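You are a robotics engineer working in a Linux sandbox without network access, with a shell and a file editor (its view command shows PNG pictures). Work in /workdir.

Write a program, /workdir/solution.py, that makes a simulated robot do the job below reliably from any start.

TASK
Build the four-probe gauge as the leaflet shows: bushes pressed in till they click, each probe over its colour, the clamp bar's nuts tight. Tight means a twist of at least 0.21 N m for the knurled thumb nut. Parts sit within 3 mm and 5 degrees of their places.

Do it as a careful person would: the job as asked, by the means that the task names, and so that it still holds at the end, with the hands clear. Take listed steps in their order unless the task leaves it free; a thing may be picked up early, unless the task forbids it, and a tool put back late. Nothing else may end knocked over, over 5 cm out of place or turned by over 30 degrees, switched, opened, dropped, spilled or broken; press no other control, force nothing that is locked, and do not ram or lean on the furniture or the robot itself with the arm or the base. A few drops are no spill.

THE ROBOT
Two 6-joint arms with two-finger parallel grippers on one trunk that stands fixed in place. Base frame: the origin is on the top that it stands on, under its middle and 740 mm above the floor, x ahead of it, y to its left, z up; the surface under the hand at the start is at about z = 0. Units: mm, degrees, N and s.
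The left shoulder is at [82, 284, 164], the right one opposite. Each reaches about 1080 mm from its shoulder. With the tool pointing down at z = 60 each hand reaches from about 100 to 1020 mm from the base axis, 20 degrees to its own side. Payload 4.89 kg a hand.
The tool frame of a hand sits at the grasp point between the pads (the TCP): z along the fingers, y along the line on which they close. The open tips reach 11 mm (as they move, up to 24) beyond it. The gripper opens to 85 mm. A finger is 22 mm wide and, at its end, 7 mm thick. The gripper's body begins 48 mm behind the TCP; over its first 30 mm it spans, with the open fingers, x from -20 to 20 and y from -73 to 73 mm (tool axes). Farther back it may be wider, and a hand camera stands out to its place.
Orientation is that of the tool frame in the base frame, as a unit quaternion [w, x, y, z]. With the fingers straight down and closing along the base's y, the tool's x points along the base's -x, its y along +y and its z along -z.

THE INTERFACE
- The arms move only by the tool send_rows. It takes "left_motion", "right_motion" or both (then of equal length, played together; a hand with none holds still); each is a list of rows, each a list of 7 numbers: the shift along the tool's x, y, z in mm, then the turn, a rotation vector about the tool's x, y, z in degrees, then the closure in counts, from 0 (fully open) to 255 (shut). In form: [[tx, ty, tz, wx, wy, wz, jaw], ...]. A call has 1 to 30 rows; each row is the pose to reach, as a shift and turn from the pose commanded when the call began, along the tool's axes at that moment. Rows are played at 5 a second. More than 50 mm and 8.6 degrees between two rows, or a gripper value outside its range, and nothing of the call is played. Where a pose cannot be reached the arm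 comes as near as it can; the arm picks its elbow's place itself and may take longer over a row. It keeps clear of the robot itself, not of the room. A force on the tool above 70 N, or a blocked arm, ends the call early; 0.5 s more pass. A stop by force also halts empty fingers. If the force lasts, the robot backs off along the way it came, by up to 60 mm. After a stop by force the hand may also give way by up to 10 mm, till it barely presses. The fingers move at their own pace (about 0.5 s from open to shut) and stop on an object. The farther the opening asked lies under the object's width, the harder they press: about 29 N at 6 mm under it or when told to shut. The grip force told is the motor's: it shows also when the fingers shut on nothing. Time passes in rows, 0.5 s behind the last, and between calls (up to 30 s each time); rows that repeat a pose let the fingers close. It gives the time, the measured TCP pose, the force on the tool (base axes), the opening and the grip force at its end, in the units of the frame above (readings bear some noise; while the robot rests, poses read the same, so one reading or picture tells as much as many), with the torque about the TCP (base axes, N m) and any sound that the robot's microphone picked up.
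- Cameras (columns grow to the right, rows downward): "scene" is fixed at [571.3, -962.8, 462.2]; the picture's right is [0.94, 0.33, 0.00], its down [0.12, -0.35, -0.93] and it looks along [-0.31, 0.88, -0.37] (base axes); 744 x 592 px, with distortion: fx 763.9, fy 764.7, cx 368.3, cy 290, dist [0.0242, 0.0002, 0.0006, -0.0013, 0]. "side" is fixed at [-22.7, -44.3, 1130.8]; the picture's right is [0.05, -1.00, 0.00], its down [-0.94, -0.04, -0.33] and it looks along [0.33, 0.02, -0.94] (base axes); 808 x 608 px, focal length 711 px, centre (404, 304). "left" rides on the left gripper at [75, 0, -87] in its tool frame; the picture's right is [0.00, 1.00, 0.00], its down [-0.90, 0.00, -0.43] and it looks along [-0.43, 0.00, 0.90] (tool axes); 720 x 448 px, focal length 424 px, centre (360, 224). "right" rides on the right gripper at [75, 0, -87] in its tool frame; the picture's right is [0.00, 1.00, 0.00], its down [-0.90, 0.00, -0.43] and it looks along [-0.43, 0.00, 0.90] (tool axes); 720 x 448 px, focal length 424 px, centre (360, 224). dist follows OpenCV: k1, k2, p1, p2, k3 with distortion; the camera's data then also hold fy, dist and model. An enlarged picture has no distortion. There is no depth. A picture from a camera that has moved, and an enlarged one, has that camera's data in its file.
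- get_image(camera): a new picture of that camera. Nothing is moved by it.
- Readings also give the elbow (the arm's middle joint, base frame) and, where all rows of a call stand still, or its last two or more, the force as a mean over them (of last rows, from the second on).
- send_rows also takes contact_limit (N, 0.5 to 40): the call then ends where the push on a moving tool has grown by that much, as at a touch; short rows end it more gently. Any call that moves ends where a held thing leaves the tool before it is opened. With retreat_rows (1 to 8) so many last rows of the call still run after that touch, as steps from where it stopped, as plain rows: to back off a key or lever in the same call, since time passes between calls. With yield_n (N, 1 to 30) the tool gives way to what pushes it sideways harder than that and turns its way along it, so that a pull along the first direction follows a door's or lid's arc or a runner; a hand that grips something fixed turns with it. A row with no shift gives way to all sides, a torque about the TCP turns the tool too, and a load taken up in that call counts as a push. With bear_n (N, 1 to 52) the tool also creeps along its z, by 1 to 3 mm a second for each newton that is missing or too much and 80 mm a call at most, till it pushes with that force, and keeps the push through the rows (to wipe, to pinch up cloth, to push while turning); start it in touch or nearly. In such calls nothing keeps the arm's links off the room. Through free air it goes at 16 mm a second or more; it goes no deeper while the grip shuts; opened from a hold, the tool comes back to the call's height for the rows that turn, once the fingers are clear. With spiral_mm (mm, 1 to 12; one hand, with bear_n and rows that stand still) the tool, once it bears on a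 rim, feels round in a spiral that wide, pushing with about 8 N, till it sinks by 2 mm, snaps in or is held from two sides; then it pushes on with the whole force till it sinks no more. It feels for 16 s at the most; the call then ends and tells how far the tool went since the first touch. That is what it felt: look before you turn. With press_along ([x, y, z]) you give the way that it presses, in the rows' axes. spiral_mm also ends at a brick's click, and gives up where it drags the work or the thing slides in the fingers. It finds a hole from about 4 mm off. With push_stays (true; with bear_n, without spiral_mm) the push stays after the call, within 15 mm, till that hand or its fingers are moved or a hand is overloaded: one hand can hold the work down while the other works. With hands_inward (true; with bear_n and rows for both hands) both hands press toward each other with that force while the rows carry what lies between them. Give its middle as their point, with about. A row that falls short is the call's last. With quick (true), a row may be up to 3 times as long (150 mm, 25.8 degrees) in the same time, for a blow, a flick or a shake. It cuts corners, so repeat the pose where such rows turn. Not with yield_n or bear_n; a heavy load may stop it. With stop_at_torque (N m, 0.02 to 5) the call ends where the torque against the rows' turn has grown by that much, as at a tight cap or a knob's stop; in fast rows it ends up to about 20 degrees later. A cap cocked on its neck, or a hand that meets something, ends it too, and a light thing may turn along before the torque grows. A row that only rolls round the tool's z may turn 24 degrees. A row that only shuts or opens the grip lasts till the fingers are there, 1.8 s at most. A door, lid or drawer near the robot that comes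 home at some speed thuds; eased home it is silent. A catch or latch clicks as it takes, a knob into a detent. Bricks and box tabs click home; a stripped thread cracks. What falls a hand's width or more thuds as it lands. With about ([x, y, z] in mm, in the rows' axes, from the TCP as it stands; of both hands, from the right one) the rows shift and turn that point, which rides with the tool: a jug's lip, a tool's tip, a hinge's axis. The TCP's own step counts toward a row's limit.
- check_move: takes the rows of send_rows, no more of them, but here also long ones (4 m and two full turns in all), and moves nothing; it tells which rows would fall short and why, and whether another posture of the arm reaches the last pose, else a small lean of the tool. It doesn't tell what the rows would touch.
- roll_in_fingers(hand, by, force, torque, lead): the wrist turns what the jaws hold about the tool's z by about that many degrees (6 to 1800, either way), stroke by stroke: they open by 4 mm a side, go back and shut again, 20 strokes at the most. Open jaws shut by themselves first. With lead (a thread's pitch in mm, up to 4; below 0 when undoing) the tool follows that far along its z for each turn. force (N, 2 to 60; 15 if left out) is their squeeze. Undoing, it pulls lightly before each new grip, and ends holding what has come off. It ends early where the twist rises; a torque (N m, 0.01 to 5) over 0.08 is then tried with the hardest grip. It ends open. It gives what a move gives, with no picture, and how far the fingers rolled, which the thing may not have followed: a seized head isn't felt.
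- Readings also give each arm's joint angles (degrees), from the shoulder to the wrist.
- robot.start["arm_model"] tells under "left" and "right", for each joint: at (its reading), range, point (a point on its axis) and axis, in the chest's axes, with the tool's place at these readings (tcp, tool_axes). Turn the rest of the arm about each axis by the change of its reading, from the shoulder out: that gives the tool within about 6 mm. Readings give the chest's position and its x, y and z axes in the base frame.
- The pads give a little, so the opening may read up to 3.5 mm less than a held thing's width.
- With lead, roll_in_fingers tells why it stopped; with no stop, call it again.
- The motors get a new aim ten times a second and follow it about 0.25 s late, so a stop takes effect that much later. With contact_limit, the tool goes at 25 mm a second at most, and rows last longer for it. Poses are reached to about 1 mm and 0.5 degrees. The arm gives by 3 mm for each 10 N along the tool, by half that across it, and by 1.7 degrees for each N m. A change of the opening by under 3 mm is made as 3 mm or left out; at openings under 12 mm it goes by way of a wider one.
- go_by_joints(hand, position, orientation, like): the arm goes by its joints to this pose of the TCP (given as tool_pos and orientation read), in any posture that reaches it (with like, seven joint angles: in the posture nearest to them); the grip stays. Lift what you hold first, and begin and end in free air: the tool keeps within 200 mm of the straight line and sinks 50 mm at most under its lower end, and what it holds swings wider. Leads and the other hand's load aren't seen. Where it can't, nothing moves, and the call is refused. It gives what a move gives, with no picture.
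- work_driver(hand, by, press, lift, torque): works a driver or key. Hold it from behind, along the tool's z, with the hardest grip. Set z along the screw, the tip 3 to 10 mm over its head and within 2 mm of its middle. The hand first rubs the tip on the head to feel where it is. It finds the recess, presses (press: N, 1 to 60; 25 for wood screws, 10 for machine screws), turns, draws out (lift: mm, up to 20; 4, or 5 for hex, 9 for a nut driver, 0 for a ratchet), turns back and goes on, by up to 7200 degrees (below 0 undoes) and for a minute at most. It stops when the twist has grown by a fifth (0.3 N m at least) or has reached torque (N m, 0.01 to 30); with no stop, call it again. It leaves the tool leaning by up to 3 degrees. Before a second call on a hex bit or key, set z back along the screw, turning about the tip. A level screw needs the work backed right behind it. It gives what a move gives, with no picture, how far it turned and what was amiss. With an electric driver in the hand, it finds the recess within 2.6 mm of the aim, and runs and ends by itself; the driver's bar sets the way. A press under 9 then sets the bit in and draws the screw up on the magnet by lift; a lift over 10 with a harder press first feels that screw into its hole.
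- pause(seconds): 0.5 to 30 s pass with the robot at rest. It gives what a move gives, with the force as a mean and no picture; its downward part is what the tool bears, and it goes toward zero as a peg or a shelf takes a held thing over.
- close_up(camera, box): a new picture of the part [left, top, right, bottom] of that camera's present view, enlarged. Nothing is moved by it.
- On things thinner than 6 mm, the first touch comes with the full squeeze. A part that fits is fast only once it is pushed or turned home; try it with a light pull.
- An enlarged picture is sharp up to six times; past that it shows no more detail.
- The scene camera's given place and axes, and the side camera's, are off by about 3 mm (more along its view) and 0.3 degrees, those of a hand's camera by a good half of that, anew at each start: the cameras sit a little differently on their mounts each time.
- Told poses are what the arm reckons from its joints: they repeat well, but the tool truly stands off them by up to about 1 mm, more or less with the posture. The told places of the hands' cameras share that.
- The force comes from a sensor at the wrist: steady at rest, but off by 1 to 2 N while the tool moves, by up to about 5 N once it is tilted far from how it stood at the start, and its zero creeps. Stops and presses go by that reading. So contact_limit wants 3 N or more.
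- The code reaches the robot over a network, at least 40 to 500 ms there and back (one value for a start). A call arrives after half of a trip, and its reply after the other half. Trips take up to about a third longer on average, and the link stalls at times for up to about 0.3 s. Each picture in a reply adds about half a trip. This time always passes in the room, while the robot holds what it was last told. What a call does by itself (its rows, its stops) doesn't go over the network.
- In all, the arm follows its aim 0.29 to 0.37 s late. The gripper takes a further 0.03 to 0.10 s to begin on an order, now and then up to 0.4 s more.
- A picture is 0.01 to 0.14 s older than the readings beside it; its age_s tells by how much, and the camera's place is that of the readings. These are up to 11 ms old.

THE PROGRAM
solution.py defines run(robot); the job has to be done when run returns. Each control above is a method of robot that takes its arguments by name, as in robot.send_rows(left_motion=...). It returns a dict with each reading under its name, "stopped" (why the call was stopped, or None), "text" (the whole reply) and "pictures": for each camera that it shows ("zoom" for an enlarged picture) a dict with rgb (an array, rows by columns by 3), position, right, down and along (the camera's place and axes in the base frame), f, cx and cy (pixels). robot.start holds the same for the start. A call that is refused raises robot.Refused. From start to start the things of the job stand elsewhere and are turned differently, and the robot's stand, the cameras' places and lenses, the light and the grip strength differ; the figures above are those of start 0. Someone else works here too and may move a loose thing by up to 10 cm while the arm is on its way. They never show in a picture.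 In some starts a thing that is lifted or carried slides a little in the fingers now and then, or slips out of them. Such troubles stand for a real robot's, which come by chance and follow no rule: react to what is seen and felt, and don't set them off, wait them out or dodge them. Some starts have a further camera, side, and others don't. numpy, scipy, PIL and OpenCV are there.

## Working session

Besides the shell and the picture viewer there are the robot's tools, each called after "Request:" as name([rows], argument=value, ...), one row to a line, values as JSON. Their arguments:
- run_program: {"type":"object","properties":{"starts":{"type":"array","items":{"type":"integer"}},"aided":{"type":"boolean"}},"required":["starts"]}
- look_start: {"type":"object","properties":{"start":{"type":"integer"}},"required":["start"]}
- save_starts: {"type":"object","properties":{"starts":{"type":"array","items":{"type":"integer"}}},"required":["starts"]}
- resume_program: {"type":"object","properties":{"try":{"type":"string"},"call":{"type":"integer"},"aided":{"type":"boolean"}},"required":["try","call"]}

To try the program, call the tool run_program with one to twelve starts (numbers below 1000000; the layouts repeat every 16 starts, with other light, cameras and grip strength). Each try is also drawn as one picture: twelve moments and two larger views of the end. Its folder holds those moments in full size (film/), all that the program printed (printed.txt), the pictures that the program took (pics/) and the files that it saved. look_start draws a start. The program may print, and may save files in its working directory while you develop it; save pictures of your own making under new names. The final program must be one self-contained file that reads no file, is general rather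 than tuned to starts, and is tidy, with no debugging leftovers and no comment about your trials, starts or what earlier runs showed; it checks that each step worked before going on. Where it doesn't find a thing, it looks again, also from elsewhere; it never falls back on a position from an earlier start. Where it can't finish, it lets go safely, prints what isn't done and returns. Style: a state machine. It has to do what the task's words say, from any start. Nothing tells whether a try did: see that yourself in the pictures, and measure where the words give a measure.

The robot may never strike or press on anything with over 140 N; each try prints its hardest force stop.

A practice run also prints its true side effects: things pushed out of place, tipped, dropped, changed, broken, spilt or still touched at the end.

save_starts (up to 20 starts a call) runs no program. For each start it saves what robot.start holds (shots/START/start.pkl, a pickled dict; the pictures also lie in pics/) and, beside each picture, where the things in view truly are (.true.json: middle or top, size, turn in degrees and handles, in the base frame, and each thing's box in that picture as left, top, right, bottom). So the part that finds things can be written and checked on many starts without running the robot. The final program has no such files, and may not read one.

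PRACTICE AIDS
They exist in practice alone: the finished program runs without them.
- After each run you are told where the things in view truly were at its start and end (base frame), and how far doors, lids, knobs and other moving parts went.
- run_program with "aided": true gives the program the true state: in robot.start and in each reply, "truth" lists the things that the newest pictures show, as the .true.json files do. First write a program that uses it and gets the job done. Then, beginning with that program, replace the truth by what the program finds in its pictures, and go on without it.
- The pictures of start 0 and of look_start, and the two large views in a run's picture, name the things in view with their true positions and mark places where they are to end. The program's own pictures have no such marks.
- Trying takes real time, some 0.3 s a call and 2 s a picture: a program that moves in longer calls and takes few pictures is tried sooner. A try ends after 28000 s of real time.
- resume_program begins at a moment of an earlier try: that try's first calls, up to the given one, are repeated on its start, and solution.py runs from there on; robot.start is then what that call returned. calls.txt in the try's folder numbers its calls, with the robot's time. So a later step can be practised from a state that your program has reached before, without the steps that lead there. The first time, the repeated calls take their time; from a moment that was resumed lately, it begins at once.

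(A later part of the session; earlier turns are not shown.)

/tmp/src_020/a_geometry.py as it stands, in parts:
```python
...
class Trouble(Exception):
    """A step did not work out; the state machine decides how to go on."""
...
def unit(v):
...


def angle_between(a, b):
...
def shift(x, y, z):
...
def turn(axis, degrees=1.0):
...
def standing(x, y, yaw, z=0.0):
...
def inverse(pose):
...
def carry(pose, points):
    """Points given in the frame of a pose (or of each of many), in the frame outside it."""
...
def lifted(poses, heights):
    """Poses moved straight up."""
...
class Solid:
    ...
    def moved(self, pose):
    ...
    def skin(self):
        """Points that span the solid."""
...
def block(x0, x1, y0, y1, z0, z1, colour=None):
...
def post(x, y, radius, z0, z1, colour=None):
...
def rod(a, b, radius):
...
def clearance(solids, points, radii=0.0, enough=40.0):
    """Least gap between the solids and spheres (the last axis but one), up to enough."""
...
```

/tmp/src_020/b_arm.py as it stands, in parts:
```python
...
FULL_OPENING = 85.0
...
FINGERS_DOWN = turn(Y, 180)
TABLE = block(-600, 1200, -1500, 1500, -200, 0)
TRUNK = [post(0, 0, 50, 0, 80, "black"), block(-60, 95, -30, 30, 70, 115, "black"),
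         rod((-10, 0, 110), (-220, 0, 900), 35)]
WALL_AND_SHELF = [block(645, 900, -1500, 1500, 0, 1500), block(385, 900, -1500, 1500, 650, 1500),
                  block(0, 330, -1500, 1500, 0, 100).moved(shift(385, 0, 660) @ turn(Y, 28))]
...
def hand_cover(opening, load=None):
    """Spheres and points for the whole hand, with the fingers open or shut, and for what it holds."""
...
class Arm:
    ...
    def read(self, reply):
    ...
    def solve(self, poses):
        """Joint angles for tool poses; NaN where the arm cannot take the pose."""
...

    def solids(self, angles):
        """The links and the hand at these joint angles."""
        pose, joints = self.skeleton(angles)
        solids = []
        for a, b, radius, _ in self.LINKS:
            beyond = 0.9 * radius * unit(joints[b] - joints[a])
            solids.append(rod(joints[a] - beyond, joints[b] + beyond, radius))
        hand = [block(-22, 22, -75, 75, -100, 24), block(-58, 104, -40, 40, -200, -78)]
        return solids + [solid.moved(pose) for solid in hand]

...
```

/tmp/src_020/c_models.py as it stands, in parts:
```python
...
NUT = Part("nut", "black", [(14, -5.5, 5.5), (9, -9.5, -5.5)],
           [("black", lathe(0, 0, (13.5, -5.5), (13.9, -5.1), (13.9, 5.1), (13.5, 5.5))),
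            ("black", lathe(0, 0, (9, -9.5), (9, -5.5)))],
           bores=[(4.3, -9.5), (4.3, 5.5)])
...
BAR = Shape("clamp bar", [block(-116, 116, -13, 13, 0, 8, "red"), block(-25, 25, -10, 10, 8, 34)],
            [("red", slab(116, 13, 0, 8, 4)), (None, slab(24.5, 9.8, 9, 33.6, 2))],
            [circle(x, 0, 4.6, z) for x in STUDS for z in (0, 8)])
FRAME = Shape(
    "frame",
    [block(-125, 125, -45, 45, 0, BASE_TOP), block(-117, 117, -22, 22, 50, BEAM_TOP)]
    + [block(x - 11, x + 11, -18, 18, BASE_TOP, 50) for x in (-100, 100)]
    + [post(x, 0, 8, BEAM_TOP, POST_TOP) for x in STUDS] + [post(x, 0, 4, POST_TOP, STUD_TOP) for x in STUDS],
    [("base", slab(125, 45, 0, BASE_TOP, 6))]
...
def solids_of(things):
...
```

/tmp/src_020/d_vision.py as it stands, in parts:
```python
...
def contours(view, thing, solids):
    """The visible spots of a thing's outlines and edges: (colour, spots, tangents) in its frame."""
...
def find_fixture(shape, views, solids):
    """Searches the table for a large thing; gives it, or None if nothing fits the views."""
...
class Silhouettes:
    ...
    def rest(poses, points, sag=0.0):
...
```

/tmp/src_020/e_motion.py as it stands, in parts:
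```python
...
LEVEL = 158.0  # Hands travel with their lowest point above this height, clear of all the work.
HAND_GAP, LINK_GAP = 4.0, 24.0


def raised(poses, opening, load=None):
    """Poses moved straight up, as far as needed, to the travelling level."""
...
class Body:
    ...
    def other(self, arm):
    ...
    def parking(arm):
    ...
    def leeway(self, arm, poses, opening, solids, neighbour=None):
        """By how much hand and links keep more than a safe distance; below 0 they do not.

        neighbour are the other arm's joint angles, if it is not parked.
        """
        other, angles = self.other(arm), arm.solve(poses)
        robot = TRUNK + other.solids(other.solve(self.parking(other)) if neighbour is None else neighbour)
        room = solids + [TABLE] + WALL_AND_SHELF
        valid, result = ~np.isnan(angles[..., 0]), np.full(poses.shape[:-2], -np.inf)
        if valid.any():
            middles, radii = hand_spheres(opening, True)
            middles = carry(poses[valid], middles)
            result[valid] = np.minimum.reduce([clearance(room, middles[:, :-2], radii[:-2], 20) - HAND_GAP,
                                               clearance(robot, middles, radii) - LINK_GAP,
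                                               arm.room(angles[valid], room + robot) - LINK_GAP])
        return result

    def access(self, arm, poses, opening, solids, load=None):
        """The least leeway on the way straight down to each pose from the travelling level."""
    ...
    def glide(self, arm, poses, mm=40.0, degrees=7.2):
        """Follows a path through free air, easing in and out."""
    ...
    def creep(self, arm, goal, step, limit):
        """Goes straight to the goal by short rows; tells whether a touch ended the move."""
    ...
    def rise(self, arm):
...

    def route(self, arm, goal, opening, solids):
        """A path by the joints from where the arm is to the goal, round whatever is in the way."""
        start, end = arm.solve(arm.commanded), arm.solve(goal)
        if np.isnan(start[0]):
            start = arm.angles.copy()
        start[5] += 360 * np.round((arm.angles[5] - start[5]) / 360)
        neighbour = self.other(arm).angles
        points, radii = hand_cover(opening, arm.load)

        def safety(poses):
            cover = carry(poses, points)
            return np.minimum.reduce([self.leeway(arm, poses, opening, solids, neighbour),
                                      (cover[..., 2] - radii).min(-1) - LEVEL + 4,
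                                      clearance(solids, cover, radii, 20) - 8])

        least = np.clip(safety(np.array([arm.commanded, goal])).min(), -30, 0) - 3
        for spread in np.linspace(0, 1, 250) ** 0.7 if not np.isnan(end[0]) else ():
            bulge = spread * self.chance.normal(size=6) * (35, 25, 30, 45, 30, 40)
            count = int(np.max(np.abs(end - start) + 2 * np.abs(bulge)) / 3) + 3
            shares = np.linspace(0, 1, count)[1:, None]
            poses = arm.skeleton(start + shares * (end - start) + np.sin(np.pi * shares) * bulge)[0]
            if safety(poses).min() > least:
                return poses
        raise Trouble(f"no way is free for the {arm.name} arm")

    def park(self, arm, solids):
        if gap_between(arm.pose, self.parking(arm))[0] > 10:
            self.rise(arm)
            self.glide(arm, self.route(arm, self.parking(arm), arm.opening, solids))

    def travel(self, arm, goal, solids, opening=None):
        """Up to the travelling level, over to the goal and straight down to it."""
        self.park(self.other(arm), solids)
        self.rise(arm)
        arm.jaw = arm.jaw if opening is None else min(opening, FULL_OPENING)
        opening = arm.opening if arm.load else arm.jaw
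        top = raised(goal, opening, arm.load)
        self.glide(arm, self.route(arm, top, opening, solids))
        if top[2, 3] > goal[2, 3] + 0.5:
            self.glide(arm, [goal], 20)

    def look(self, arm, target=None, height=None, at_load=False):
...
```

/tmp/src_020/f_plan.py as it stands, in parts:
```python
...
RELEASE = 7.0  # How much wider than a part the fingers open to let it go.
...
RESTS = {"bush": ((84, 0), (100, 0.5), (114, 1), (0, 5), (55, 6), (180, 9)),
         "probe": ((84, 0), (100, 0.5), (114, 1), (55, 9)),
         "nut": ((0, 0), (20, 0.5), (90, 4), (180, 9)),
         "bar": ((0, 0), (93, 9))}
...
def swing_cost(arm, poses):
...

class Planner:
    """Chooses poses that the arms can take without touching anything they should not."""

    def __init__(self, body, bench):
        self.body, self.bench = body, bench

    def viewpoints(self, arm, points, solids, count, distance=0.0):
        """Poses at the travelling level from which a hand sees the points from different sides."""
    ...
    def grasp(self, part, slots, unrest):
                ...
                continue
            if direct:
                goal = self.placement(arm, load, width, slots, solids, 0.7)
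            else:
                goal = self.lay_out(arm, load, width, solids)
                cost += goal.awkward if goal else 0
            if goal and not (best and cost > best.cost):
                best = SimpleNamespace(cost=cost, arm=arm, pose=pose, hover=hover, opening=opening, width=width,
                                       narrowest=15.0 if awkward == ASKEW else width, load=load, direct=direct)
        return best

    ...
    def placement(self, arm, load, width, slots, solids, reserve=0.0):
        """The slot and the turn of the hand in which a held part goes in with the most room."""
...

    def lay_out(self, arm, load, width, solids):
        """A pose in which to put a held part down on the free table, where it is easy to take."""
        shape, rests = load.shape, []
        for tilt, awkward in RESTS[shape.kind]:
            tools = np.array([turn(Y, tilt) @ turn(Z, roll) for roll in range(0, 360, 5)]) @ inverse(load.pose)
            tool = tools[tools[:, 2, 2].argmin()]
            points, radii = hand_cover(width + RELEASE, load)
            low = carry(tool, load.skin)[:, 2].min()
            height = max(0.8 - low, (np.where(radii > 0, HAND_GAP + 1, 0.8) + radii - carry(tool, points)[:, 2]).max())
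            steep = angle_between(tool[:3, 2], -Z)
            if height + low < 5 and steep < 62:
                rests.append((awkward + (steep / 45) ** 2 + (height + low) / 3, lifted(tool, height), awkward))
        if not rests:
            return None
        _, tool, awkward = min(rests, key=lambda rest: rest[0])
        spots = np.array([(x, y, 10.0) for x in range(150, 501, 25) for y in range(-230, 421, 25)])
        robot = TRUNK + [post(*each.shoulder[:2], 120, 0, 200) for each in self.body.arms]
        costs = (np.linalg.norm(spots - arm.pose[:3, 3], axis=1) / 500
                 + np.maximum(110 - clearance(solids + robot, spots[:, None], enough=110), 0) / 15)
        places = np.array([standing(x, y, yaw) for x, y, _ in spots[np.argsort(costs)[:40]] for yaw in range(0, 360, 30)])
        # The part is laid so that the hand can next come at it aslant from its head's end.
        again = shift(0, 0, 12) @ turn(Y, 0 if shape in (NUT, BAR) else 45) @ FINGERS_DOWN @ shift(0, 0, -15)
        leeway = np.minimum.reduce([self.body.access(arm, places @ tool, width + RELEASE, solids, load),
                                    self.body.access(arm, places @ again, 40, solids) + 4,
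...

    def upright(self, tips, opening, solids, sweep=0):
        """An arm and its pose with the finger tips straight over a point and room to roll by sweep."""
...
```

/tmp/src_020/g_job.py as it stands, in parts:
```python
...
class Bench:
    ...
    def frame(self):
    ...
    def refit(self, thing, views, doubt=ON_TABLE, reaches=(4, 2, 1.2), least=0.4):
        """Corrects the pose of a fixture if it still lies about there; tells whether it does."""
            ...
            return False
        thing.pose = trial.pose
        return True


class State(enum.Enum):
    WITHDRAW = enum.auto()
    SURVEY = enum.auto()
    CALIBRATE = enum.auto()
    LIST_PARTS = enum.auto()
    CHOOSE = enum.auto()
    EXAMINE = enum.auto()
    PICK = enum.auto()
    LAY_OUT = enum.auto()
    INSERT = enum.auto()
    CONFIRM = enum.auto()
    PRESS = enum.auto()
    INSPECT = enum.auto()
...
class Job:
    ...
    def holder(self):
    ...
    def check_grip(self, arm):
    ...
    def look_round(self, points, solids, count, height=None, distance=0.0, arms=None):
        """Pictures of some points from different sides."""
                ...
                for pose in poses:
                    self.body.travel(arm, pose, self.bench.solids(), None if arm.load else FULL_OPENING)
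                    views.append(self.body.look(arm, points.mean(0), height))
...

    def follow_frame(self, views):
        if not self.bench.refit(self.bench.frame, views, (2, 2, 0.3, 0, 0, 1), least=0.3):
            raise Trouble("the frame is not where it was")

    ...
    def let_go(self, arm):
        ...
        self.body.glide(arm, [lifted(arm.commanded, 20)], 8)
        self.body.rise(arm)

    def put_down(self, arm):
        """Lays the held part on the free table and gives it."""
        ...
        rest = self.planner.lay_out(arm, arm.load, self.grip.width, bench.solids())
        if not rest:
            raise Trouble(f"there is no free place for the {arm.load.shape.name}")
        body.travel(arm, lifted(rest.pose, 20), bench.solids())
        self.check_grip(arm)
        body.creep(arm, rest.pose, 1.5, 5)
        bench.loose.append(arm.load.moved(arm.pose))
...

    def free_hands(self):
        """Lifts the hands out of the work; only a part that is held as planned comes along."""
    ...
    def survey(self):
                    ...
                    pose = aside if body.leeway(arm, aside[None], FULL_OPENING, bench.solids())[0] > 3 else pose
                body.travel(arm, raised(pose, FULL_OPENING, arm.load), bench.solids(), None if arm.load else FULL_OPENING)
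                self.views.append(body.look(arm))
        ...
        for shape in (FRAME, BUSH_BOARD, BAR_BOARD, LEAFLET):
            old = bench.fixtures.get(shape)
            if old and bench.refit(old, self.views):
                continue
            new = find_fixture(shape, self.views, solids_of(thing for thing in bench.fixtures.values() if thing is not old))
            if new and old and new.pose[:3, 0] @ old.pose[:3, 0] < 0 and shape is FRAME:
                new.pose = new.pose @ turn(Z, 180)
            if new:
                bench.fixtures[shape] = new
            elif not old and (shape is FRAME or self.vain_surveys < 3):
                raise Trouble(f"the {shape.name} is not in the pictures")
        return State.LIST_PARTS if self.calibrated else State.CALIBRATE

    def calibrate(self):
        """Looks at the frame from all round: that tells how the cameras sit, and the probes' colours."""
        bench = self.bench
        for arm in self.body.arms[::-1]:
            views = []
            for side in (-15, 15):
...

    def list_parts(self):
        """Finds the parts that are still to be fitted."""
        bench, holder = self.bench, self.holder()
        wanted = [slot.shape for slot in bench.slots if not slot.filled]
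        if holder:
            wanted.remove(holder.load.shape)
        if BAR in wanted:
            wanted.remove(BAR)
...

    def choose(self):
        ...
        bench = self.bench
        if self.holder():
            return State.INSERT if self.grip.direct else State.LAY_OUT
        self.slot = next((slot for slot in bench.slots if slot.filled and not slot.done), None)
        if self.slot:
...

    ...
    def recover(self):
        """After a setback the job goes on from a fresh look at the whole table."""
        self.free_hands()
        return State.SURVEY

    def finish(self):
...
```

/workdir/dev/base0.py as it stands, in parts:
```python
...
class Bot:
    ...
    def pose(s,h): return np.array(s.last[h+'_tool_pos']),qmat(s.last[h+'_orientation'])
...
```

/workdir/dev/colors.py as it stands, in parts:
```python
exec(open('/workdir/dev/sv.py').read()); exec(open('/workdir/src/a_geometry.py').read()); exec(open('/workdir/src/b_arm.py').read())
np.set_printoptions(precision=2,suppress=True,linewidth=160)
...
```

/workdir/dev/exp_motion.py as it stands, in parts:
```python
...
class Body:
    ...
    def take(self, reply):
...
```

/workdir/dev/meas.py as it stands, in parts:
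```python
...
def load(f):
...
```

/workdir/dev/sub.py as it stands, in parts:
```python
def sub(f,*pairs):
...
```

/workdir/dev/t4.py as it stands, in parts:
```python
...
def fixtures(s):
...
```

View /workdir/v/a.png

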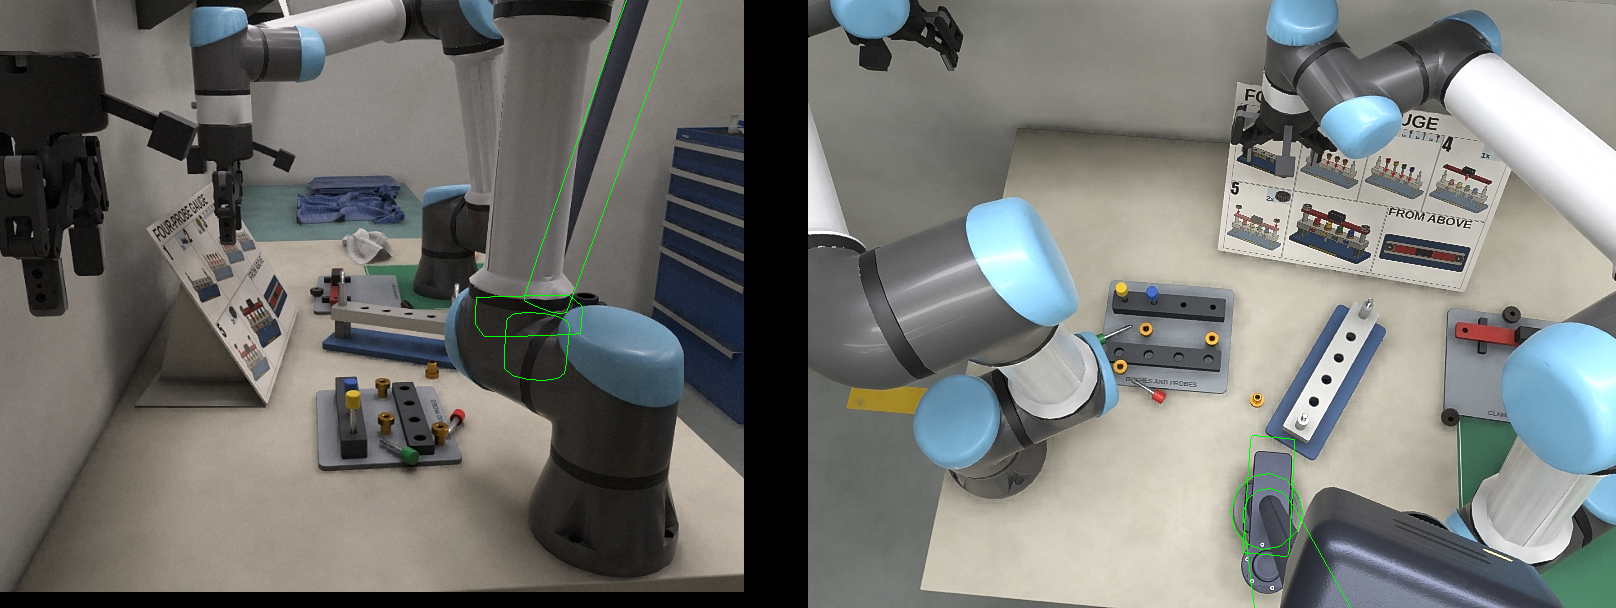

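```bash
cd /workdir; python3 - <<'E'
exec(open('/workdir/dev/sub.py').read())
sub('b_arm.py','''TRUNK = [post(0, 0, 50, 0, 80, "black"), block(-60, 95, -30, 30, 70, 115, "black"),
         rod((-10, 0, 110), (-220, 0, 900), 35)]
''','''TRUNK = [post(0, 0, 52, 0, 80, "black"), block(-120, 74, -29, 29, 70, 107, "black"),
         rod((-5, 0, 105), (-160, 0, 900), 22)]
''',
'''    def solids(self, angles):
        """The links and the hand at these joint angles."""
''','''    def solids(self, angles, grow=0.0):
        """The links and the hand at these joint angles, made thicker by grow."""
''',
'''            beyond = 0.9 * radius * unit(joints[b] - joints[a])
            solids.append(rod(joints[a] - beyond, joints[b] + beyond, radius))
''','''            beyond = (0.9 * radius + grow) * unit(joints[b] - joints[a])
            solids.append(rod(joints[a] - beyond, joints[b] + beyond, radius + grow))
''')
sub('e_motion.py',
'HAND_GAP, LINK_GAP = 4.0, 24.0\n','HAND_GAP, LINK_GAP, ARM_GAP, CARRY_GAP = 4.0, 24.0, 38.0, 22.0\n',
'''        robot = TRUNK + other.solids(other.solve(self.parking(other)) if neighbour is None else neighbour)
        room = solids + [TABLE] + WALL_AND_SHELF
''','''        beside = other.solids(other.solve(self.parking(other)) if neighbour is None else neighbour, ARM_GAP - LINK_GAP)
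        room = solids + [TABLE] + WALL_AND_SHELF + TRUNK
''',
'''                                               clearance(robot, middles, radii) - LINK_GAP,
                                               arm.room(angles[valid], room + robot) - LINK_GAP])
''','''                                               clearance(TRUNK, middles[:, -2:], radii[-2:]),
                                               clearance(beside, middles, radii) - LINK_GAP,
                                               arm.room(angles[valid], room + beside) - LINK_GAP])
''',
'''    def route(self, arm, goal, opening, solids):
        """A path by the joints from where the arm is to the goal, round whatever is in the way."""
        start, end = arm.solve(arm.commanded), arm.solve(goal)
''','''    def route(self, arm, goal, opening, solids):
        """A path by the joints from above where the arm is to the goal, round whatever is in the way."""
        top = raised(arm.commanded, arm.opening, arm.load)
        start, end = arm.solve(top), arm.solve(goal)
''',
'safety(np.array([arm.commanded, goal]))','safety(np.array([top, goal]))',
'''    def park(self, arm, solids):
''','''    def lowered(self, arm, path, goal, solids):
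        """A path let down as far as leaves ample room, so that a load that slips does not fall far."""
        points, radii = hand_cover(arm.opening, arm.load)
        path = np.concatenate([raised(arm.commanded, arm.opening, arm.load)[None], path])
        trials = lifted(path, -np.arange(10.0, 151.0, 10.0)[:, None])
        free = clearance(solids + [TABLE.moved(shift(0, 0, 35))], carry(trials, points), radii) > CARRY_GAP
        depths = 10.0 * np.cumprod(free & (self.leeway(arm, trials, arm.opening, solids) > 3), 0).sum(0)
        depths[[0, -1]] = np.minimum(depths[[0, -1]], path[[0, -1], 2, 3] - (arm.commanded[2, 3], goal[2, 3]))
        apart = np.linalg.norm(path[:, None, :2, 3] - path[:, :2, 3], axis=-1)
        return lifted(path, -(depths + 0.8 * np.maximum(apart - 40, 0)).min(1))

    def park(self, arm, solids):
''',
'''        """Up to the travelling level, over to the goal and straight down to it."""
        self.park(self.other(arm), solids)
        self.rise(arm)
        arm.jaw = arm.jaw if opening is None else min(opening, FULL_OPENING)
        opening = arm.opening if arm.load else arm.jaw
        top = raised(goal, opening, arm.load)
        self.glide(arm, self.route(arm, top, opening, solids))
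        if top[2, 3] > goal[2, 3] + 0.5:
            self.glide(arm, [goal], 20)
''','''        """Straight up, over to the goal and straight down to it; empty fingers take the opening."""
        self.park(self.other(arm), solids)
        if arm.load:
            path = self.route(arm, raised(goal, arm.opening, arm.load), arm.opening, solids)
            path = self.lowered(arm, path, goal, solids)
            if path[0, 2, 3] > arm.commanded[2, 3] + 2:
                self.glide(arm, path[:1], 25)
        else:
            self.rise(arm)
            arm.jaw = min(opening, FULL_OPENING)
            path = self.route(arm, raised(goal, arm.jaw), arm.jaw, solids)
        self.glide(arm, path)
        if path[-1, 2, 3] > goal[2, 3] + 0.5:
            self.glide(arm, [goal], 20)
''',
'def travel(self, arm, goal, solids, opening=None):','def travel(self, arm, goal, solids, opening=FULL_OPENING):')
sub('g_job.py',
'''        thing.pose = trial.pose
        return True

''','''        thing.pose = trial.pose
        return True

    def locate(self, shape, views):
        """Finds a fixture where it was, or else anywhere on the table; tells whether it did."""
        old = self.fixtures.get(shape)
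        if old and self.refit(old, views):
            return True
        new = find_fixture(shape, views, solids_of(thing for thing in self.fixtures.values() if thing is not old))
        if new:
            if old and shape is FRAME and new.pose[:3, 0] @ old.pose[:3, 0] < 0:
                new.pose = new.pose @ turn(Z, 180)
            self.fixtures[shape] = new
        return bool(new)

''',
'self.body.travel(arm, pose, self.bench.solids(), None if arm.load else FULL_OPENING)','self.body.travel(arm, pose, self.bench.solids())',
'''        if not self.bench.refit(self.bench.frame, views, (2, 2, 0.3, 0, 0, 1), least=0.3):
            raise''','''        """Corrects the frame's pose, if the pictures show enough of it."""
        bench = self.bench
        shown = sum(len(spots) for view in views for _, spots, _ in contours(view, bench.frame, bench.solids(bench.frame)))
        if shown > 30 and not bench.refit(bench.frame, views, (2, 2, 0.3, 0, 0, 1), least=0.3):
            raise''',
'body.travel(arm, raised(pose, FULL_OPENING, arm.load), bench.solids(), None if arm.load else FULL_OPENING)','body.travel(arm, raised(pose, FULL_OPENING), bench.solids())',
'''            old = bench.fixtures.get(shape)
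            if old and bench.refit(old, self.views):
                continue
            new = find_fixture(shape, self.views, solids_of(thing for thing in bench.fixtures.values() if thing is not old))
            if new and old and new.pose[:3, 0] @ old.pose[:3, 0] < 0 and shape is FRAME:
                new.pose = new.pose @ turn(Z, 180)
            if new:
                bench.fixtures[shape] = new
            elif not old and (shape is FRAME or self.vain_surveys < 3):
''','''            bench.locate(shape, self.views)
            if shape not in bench.fixtures and (shape is FRAME or self.vain_surveys < 3):
''',
'''        bench, holder = self.bench, self.holder()
        wanted = [slot.shape for slot in bench.slots if not slot.filled]
        if holder:
            wanted.remove(holder.load.shape)
''','''        bench = self.bench
        wanted = [slot.shape for slot in bench.slots if not slot.filled]
''',
'''        if self.holder():
            return State.INSERT if self.grip.direct else State.LAY_OUT
        self.slot = next''','''        self.slot = next''',
'''        body.rise(arm)
        self.check_grip(arm)
        return State.INSERT if grip.direct''','''        self.check_grip(arm)
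        return State.INSERT if grip.direct''',
'''        """After a setback the job goes on from a fresh look at the whole table."""
        self.free_hands()
        return State.SURVEY
''','''        """After a setback the job goes on from a fresh look: at the frame alone if a part is held."""
        self.free_hands()
        bench, arm = self.bench, self.holder()
        if not arm:
            return State.SURVEY
        self.views = []
        views = self.look_round(bench.frame.skin[::29], bench.solids(bench.frame), 2, distance=270, arms=[arm])
        if not bench.locate(FRAME, views):
            raise Trouble("the frame is not in the pictures")
        return State.INSERT if self.grip.direct else State.LAY_OUT
''')
sub('f_plan.py',
'''            if direct:
                goal = self.placement(arm, load, width, slots, solids, 0.7)
            else:
                goal = self.lay_out(arm, load, width, solids)
                cost += goal.awkward if goal else 0
            if goal and not (best and cost > best.cost):
''','''            if not direct:
                cost += resting(load, width)[1]
            if not np.isfinite(cost) or best and cost > best.cost:
                continue
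            goal = self.placement(arm, load, width, slots, solids, 0.7) if direct else self.lay_out(arm, load, width, solids)
            if goal is not None:
''',
'''class Planner:
''','''def resting(load, width):
    """The tool's pose that sets a held part down on the table at the origin, and its awkwardness."""
    best, least = (None, np.inf), np.inf
    points, radii = hand_cover(width + RELEASE, load)
    for tilt, awkward in RESTS[load.shape.kind]:
        tools = np.array([turn(Y, tilt) @ turn(Z, roll) for roll in range(0, 360, 5)]) @ inverse(load.pose)
        tool = tools[tools[:, 2, 2].argmin()]
        low = carry(tool, load.skin)[:, 2].min()
        height = max(0.8 - low, (np.where(radii > 0, HAND_GAP + 1, 0.8) + radii - carry(tool, points)[:, 2]).max())
        steep = angle_between(tool[:3, 2], -Z)
        cost = awkward + (steep / 45) ** 2 + (height + low) / 3
        if height + low < 5 and steep < 62 and cost < least:
            best, least = (lifted(tool, height), awkward), cost
    return best


class Planner:
''')
s=open('/workdir/src/f_plan.py').read()
a=s.index('    def lay_out('); b=s.index('    def upright(')
s=s[:a]+'''    def lay_out(self, arm, load, width, solids):
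        """A pose in which to put a held part down on the free table, where it is easy to take."""
        body, tool = self.body, resting(load, width)[0]
        if tool is None:
            return None
        spots = np.array([(x, y, 10.0) for x in range(150, 526, 25) for y in range(-230, 396, 25)])
        robot = TRUNK + [post(*each.shoulder[:2], 120, 0, 200) for each in body.arms]
        room = clearance(solids + robot, spots[:, None], enough=110)
        # Toward the table's left edge a part that rolls away would be lost.
        costs = (np.linalg.norm(spots - arm.pose[:3, 3], axis=1) / 500 + np.maximum(spots[:, 1] - 240, 0) / 30
                 + np.maximum(70 - room, 0) / 10 + (110 - room) / 50)
        places = np.array([standing(x, y, yaw) for x, y, _ in spots[np.argsort(costs)[:40]] for yaw in range(0, 360, 30)])
        # The part is laid so that a hand can next come at it aslant from its head's end.
        again = places @ shift(0, 0, 12) @ turn(Y, 0 if load.shape in (NUT, BAR) else 45) @ FINGERS_DOWN @ shift(0, 0, -15)
        leeway = np.minimum.reduce([body.access(arm, places @ tool, width + RELEASE, solids, load),
                                    body.access(arm, again, 40, solids),
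                                    clearance(solids + robot, carry(places @ tool, load.skin)) - 8])
        costs = (np.repeat(np.sort(costs)[:40], 12) + np.maximum(10 - leeway, 0) / 5 + 0.5 * swing_cost(arm, places @ tool)
                 + 0.7 * (body.access(body.other(arm), again, 40, solids) < 3))
        best = np.argmin(np.where(leeway >= 0, costs, np.inf))
        return places[best] @ tool if leeway[best] >= 0 else None

'''+s[b:]
open('/workdir/src/f_plan.py','w').write(s)
sub('g_job.py','''        if not rest:
''','''        if rest is None:
''','lifted(rest.pose, 20)','lifted(rest, 20)','body.creep(arm, rest.pose,','body.creep(arm, rest,')
E
grep -n "travel(" src/*.py dev/devwrap.py; cat dev/t7.py | head -30
```

```text
src/e_motion.py:171:    def travel(self, arm, goal, solids, opening=FULL_OPENING):
src/g_job.py:129:                    self.body.travel(arm, pose, self.bench.solids())
src/g_job.py:189:        body.travel(arm, lifted(rest, 20), bench.solids())
src/g_job.py:254:                body.travel(arm, raised(pose, FULL_OPENING), bench.solids())
src/g_job.py:360:        body.travel(arm, grip.hover, bench.solids(), grip.opening)
src/g_job.py:411:            body.travel(arm, above, bench.solids())
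src/g_job.py:464:        body.travel(arm, lifted(home, 7), bench.solids(), 0)
src/g_job.py:493:        body.travel(arm, lifted(pose, 20), bench.solids(), opening)
dev/devwrap.py:115:                jaw = arm.jaw; body.travel(arm, pose, solids); body.set_jaw(arm, arm.opening + 14); body.rise(arm); body.set_jaw(arm, jaw)
__name__='x'
exec(open('/workdir/dev/t4.py').read())
class Fake:
    def __init__(s,st): s.start=st
for s in map(int,sys.argv[1:]):
    views,truth,arms,things=fixtures(s); job=Job(Fake(pickle.load(open(f'shots/{s}/start.pkl','rb')))); b=job.bench
    for a in job.body.arms: a.pose=a.commanded=job.body.parking(a); a.angles=a.solve(a.pose)
    b.fixtures={t.shape:t for t in things if t.shape is not BAR}; b.slots=slots_for(list(PROBES))
    for t in b.fixtures.values(): t.pose[2,3]=0
    things[1].pose[2,3]=20
    b.loose=[things[1]]+find_parts(list(PROBES.values())+[BUSH]*4+[NUT]*2,views,solids_of(things))
    for a in job.body.arms:
        print(s,a.name,len(job.planner.viewpoints(a,carry(b.frame.pose,[(0,0,60)]),b.solids(),4,270)),end=' ')
    print()
    for slot in b.slots:
        part=next((p for p in b.loose if p.shape is slot.shape),None)
        if part:
            t0=time.time(); g=job.planner.grasp(part,[slot],0)
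            print(f'   {part.shape.name:12s} {part.at.round()} tilt {angle_between(part.axis,Z):3.0f} {time.time()-t0:.1f}s',g and f"{g.arm.name} cost {g.cost:.1f} direct {g.direct} w {g.width:.0f} open {g.opening:.0f} tilt {angle_between(g.pose[:3,2],-Z):.0f} lean {angle_between(g.load.axis,-Z):.0f} cam {g.load.axis[0]<0} {g.load.at}")
            b.loose.remove(part)
        slot.filled=slot.done=True
        if slot.shape is BUSH: slot.seat[2,3]=76.5
```

```bash
cd /workdir && ls && wc -l src/*.py dev/*.py && cat build.sh && ls runs
```

```text
build.sh
dev
pics
runs
shots
solution.py
src
src_old
start0
v
   199 src/a_geometry.py
   168 src/b_arm.py
   156 src/c_models.py
   486 src/d_vision.py
   202 src/e_motion.py
   277 src/f_plan.py
   539 src/g_job.py
    21 dev/bar.py
    47 dev/base0.py
    36 dev/cal.py
    36 dev/colors.py
   134 dev/devwrap.py
    37 dev/ex.py
    72 dev/exp_motion.py
    16 dev/kin0.py
    27 dev/lib.py
    48 dev/mc.py
    16 dev/mcd.py
    29 dev/mcf.py
    24 dev/meas.py
    15 dev/mont.py
    48 dev/rep.py
     7 dev/sub.py
    15 dev/sv.py
    14 dev/t1.py
     8 dev/t2.py
    20 dev/t3.py
    34 dev/t4.py
    15 dev/t5.py
    15 dev/t6.py
    22 dev/t7.py
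    20 dev/t8.py
    14 dev/t9.py
    11 dev/u1.py
     7 dev/u2.py
     9 dev/u3.py
     9 dev/u4.py
  2853 total
#!/bin/bash
# build.sh final | dev ["extra python"]
cd /workdir
python3 - "$@" <<'P'
import glob,sys
s='\n\n\n'.join(open(f).read().strip('\n') for f in sorted(glob.glob('src/*.py')))+'\n'
if sys.argv[1]=='dev': s+=open('dev/devwrap.py').read()+'\n'+'\n'.join(sys.argv[2:])+'\n'
compile(s,'solution.py','exec'); open('solution.py','w').write(s); print(len(s.splitlines()),'lines')
P
002_start0
003_start13
004_start9
005_start13
006_start12
007_start12
008_start0
008_start1
008_start2
008_start3
009_start10
009_start11
009_start12
009_start13
009_start14
009_start15
009_start4
009_start5
009_start6
009_start7
009_start8
009_start9
011_start0
011_start1
011_start2
011_start4
012_start2
013_start0
013_start2
013_start3
013_start4
014_start2
015_start1
015_start5
015_start6
015_start7
016_start10
016_start11
016_start8
016_start9
017_start11
018_start11
019_start11
020_start0
020_start12
020_start13
020_start14
020_start15
020_start2
020_start3
020_start4
021_start4
```

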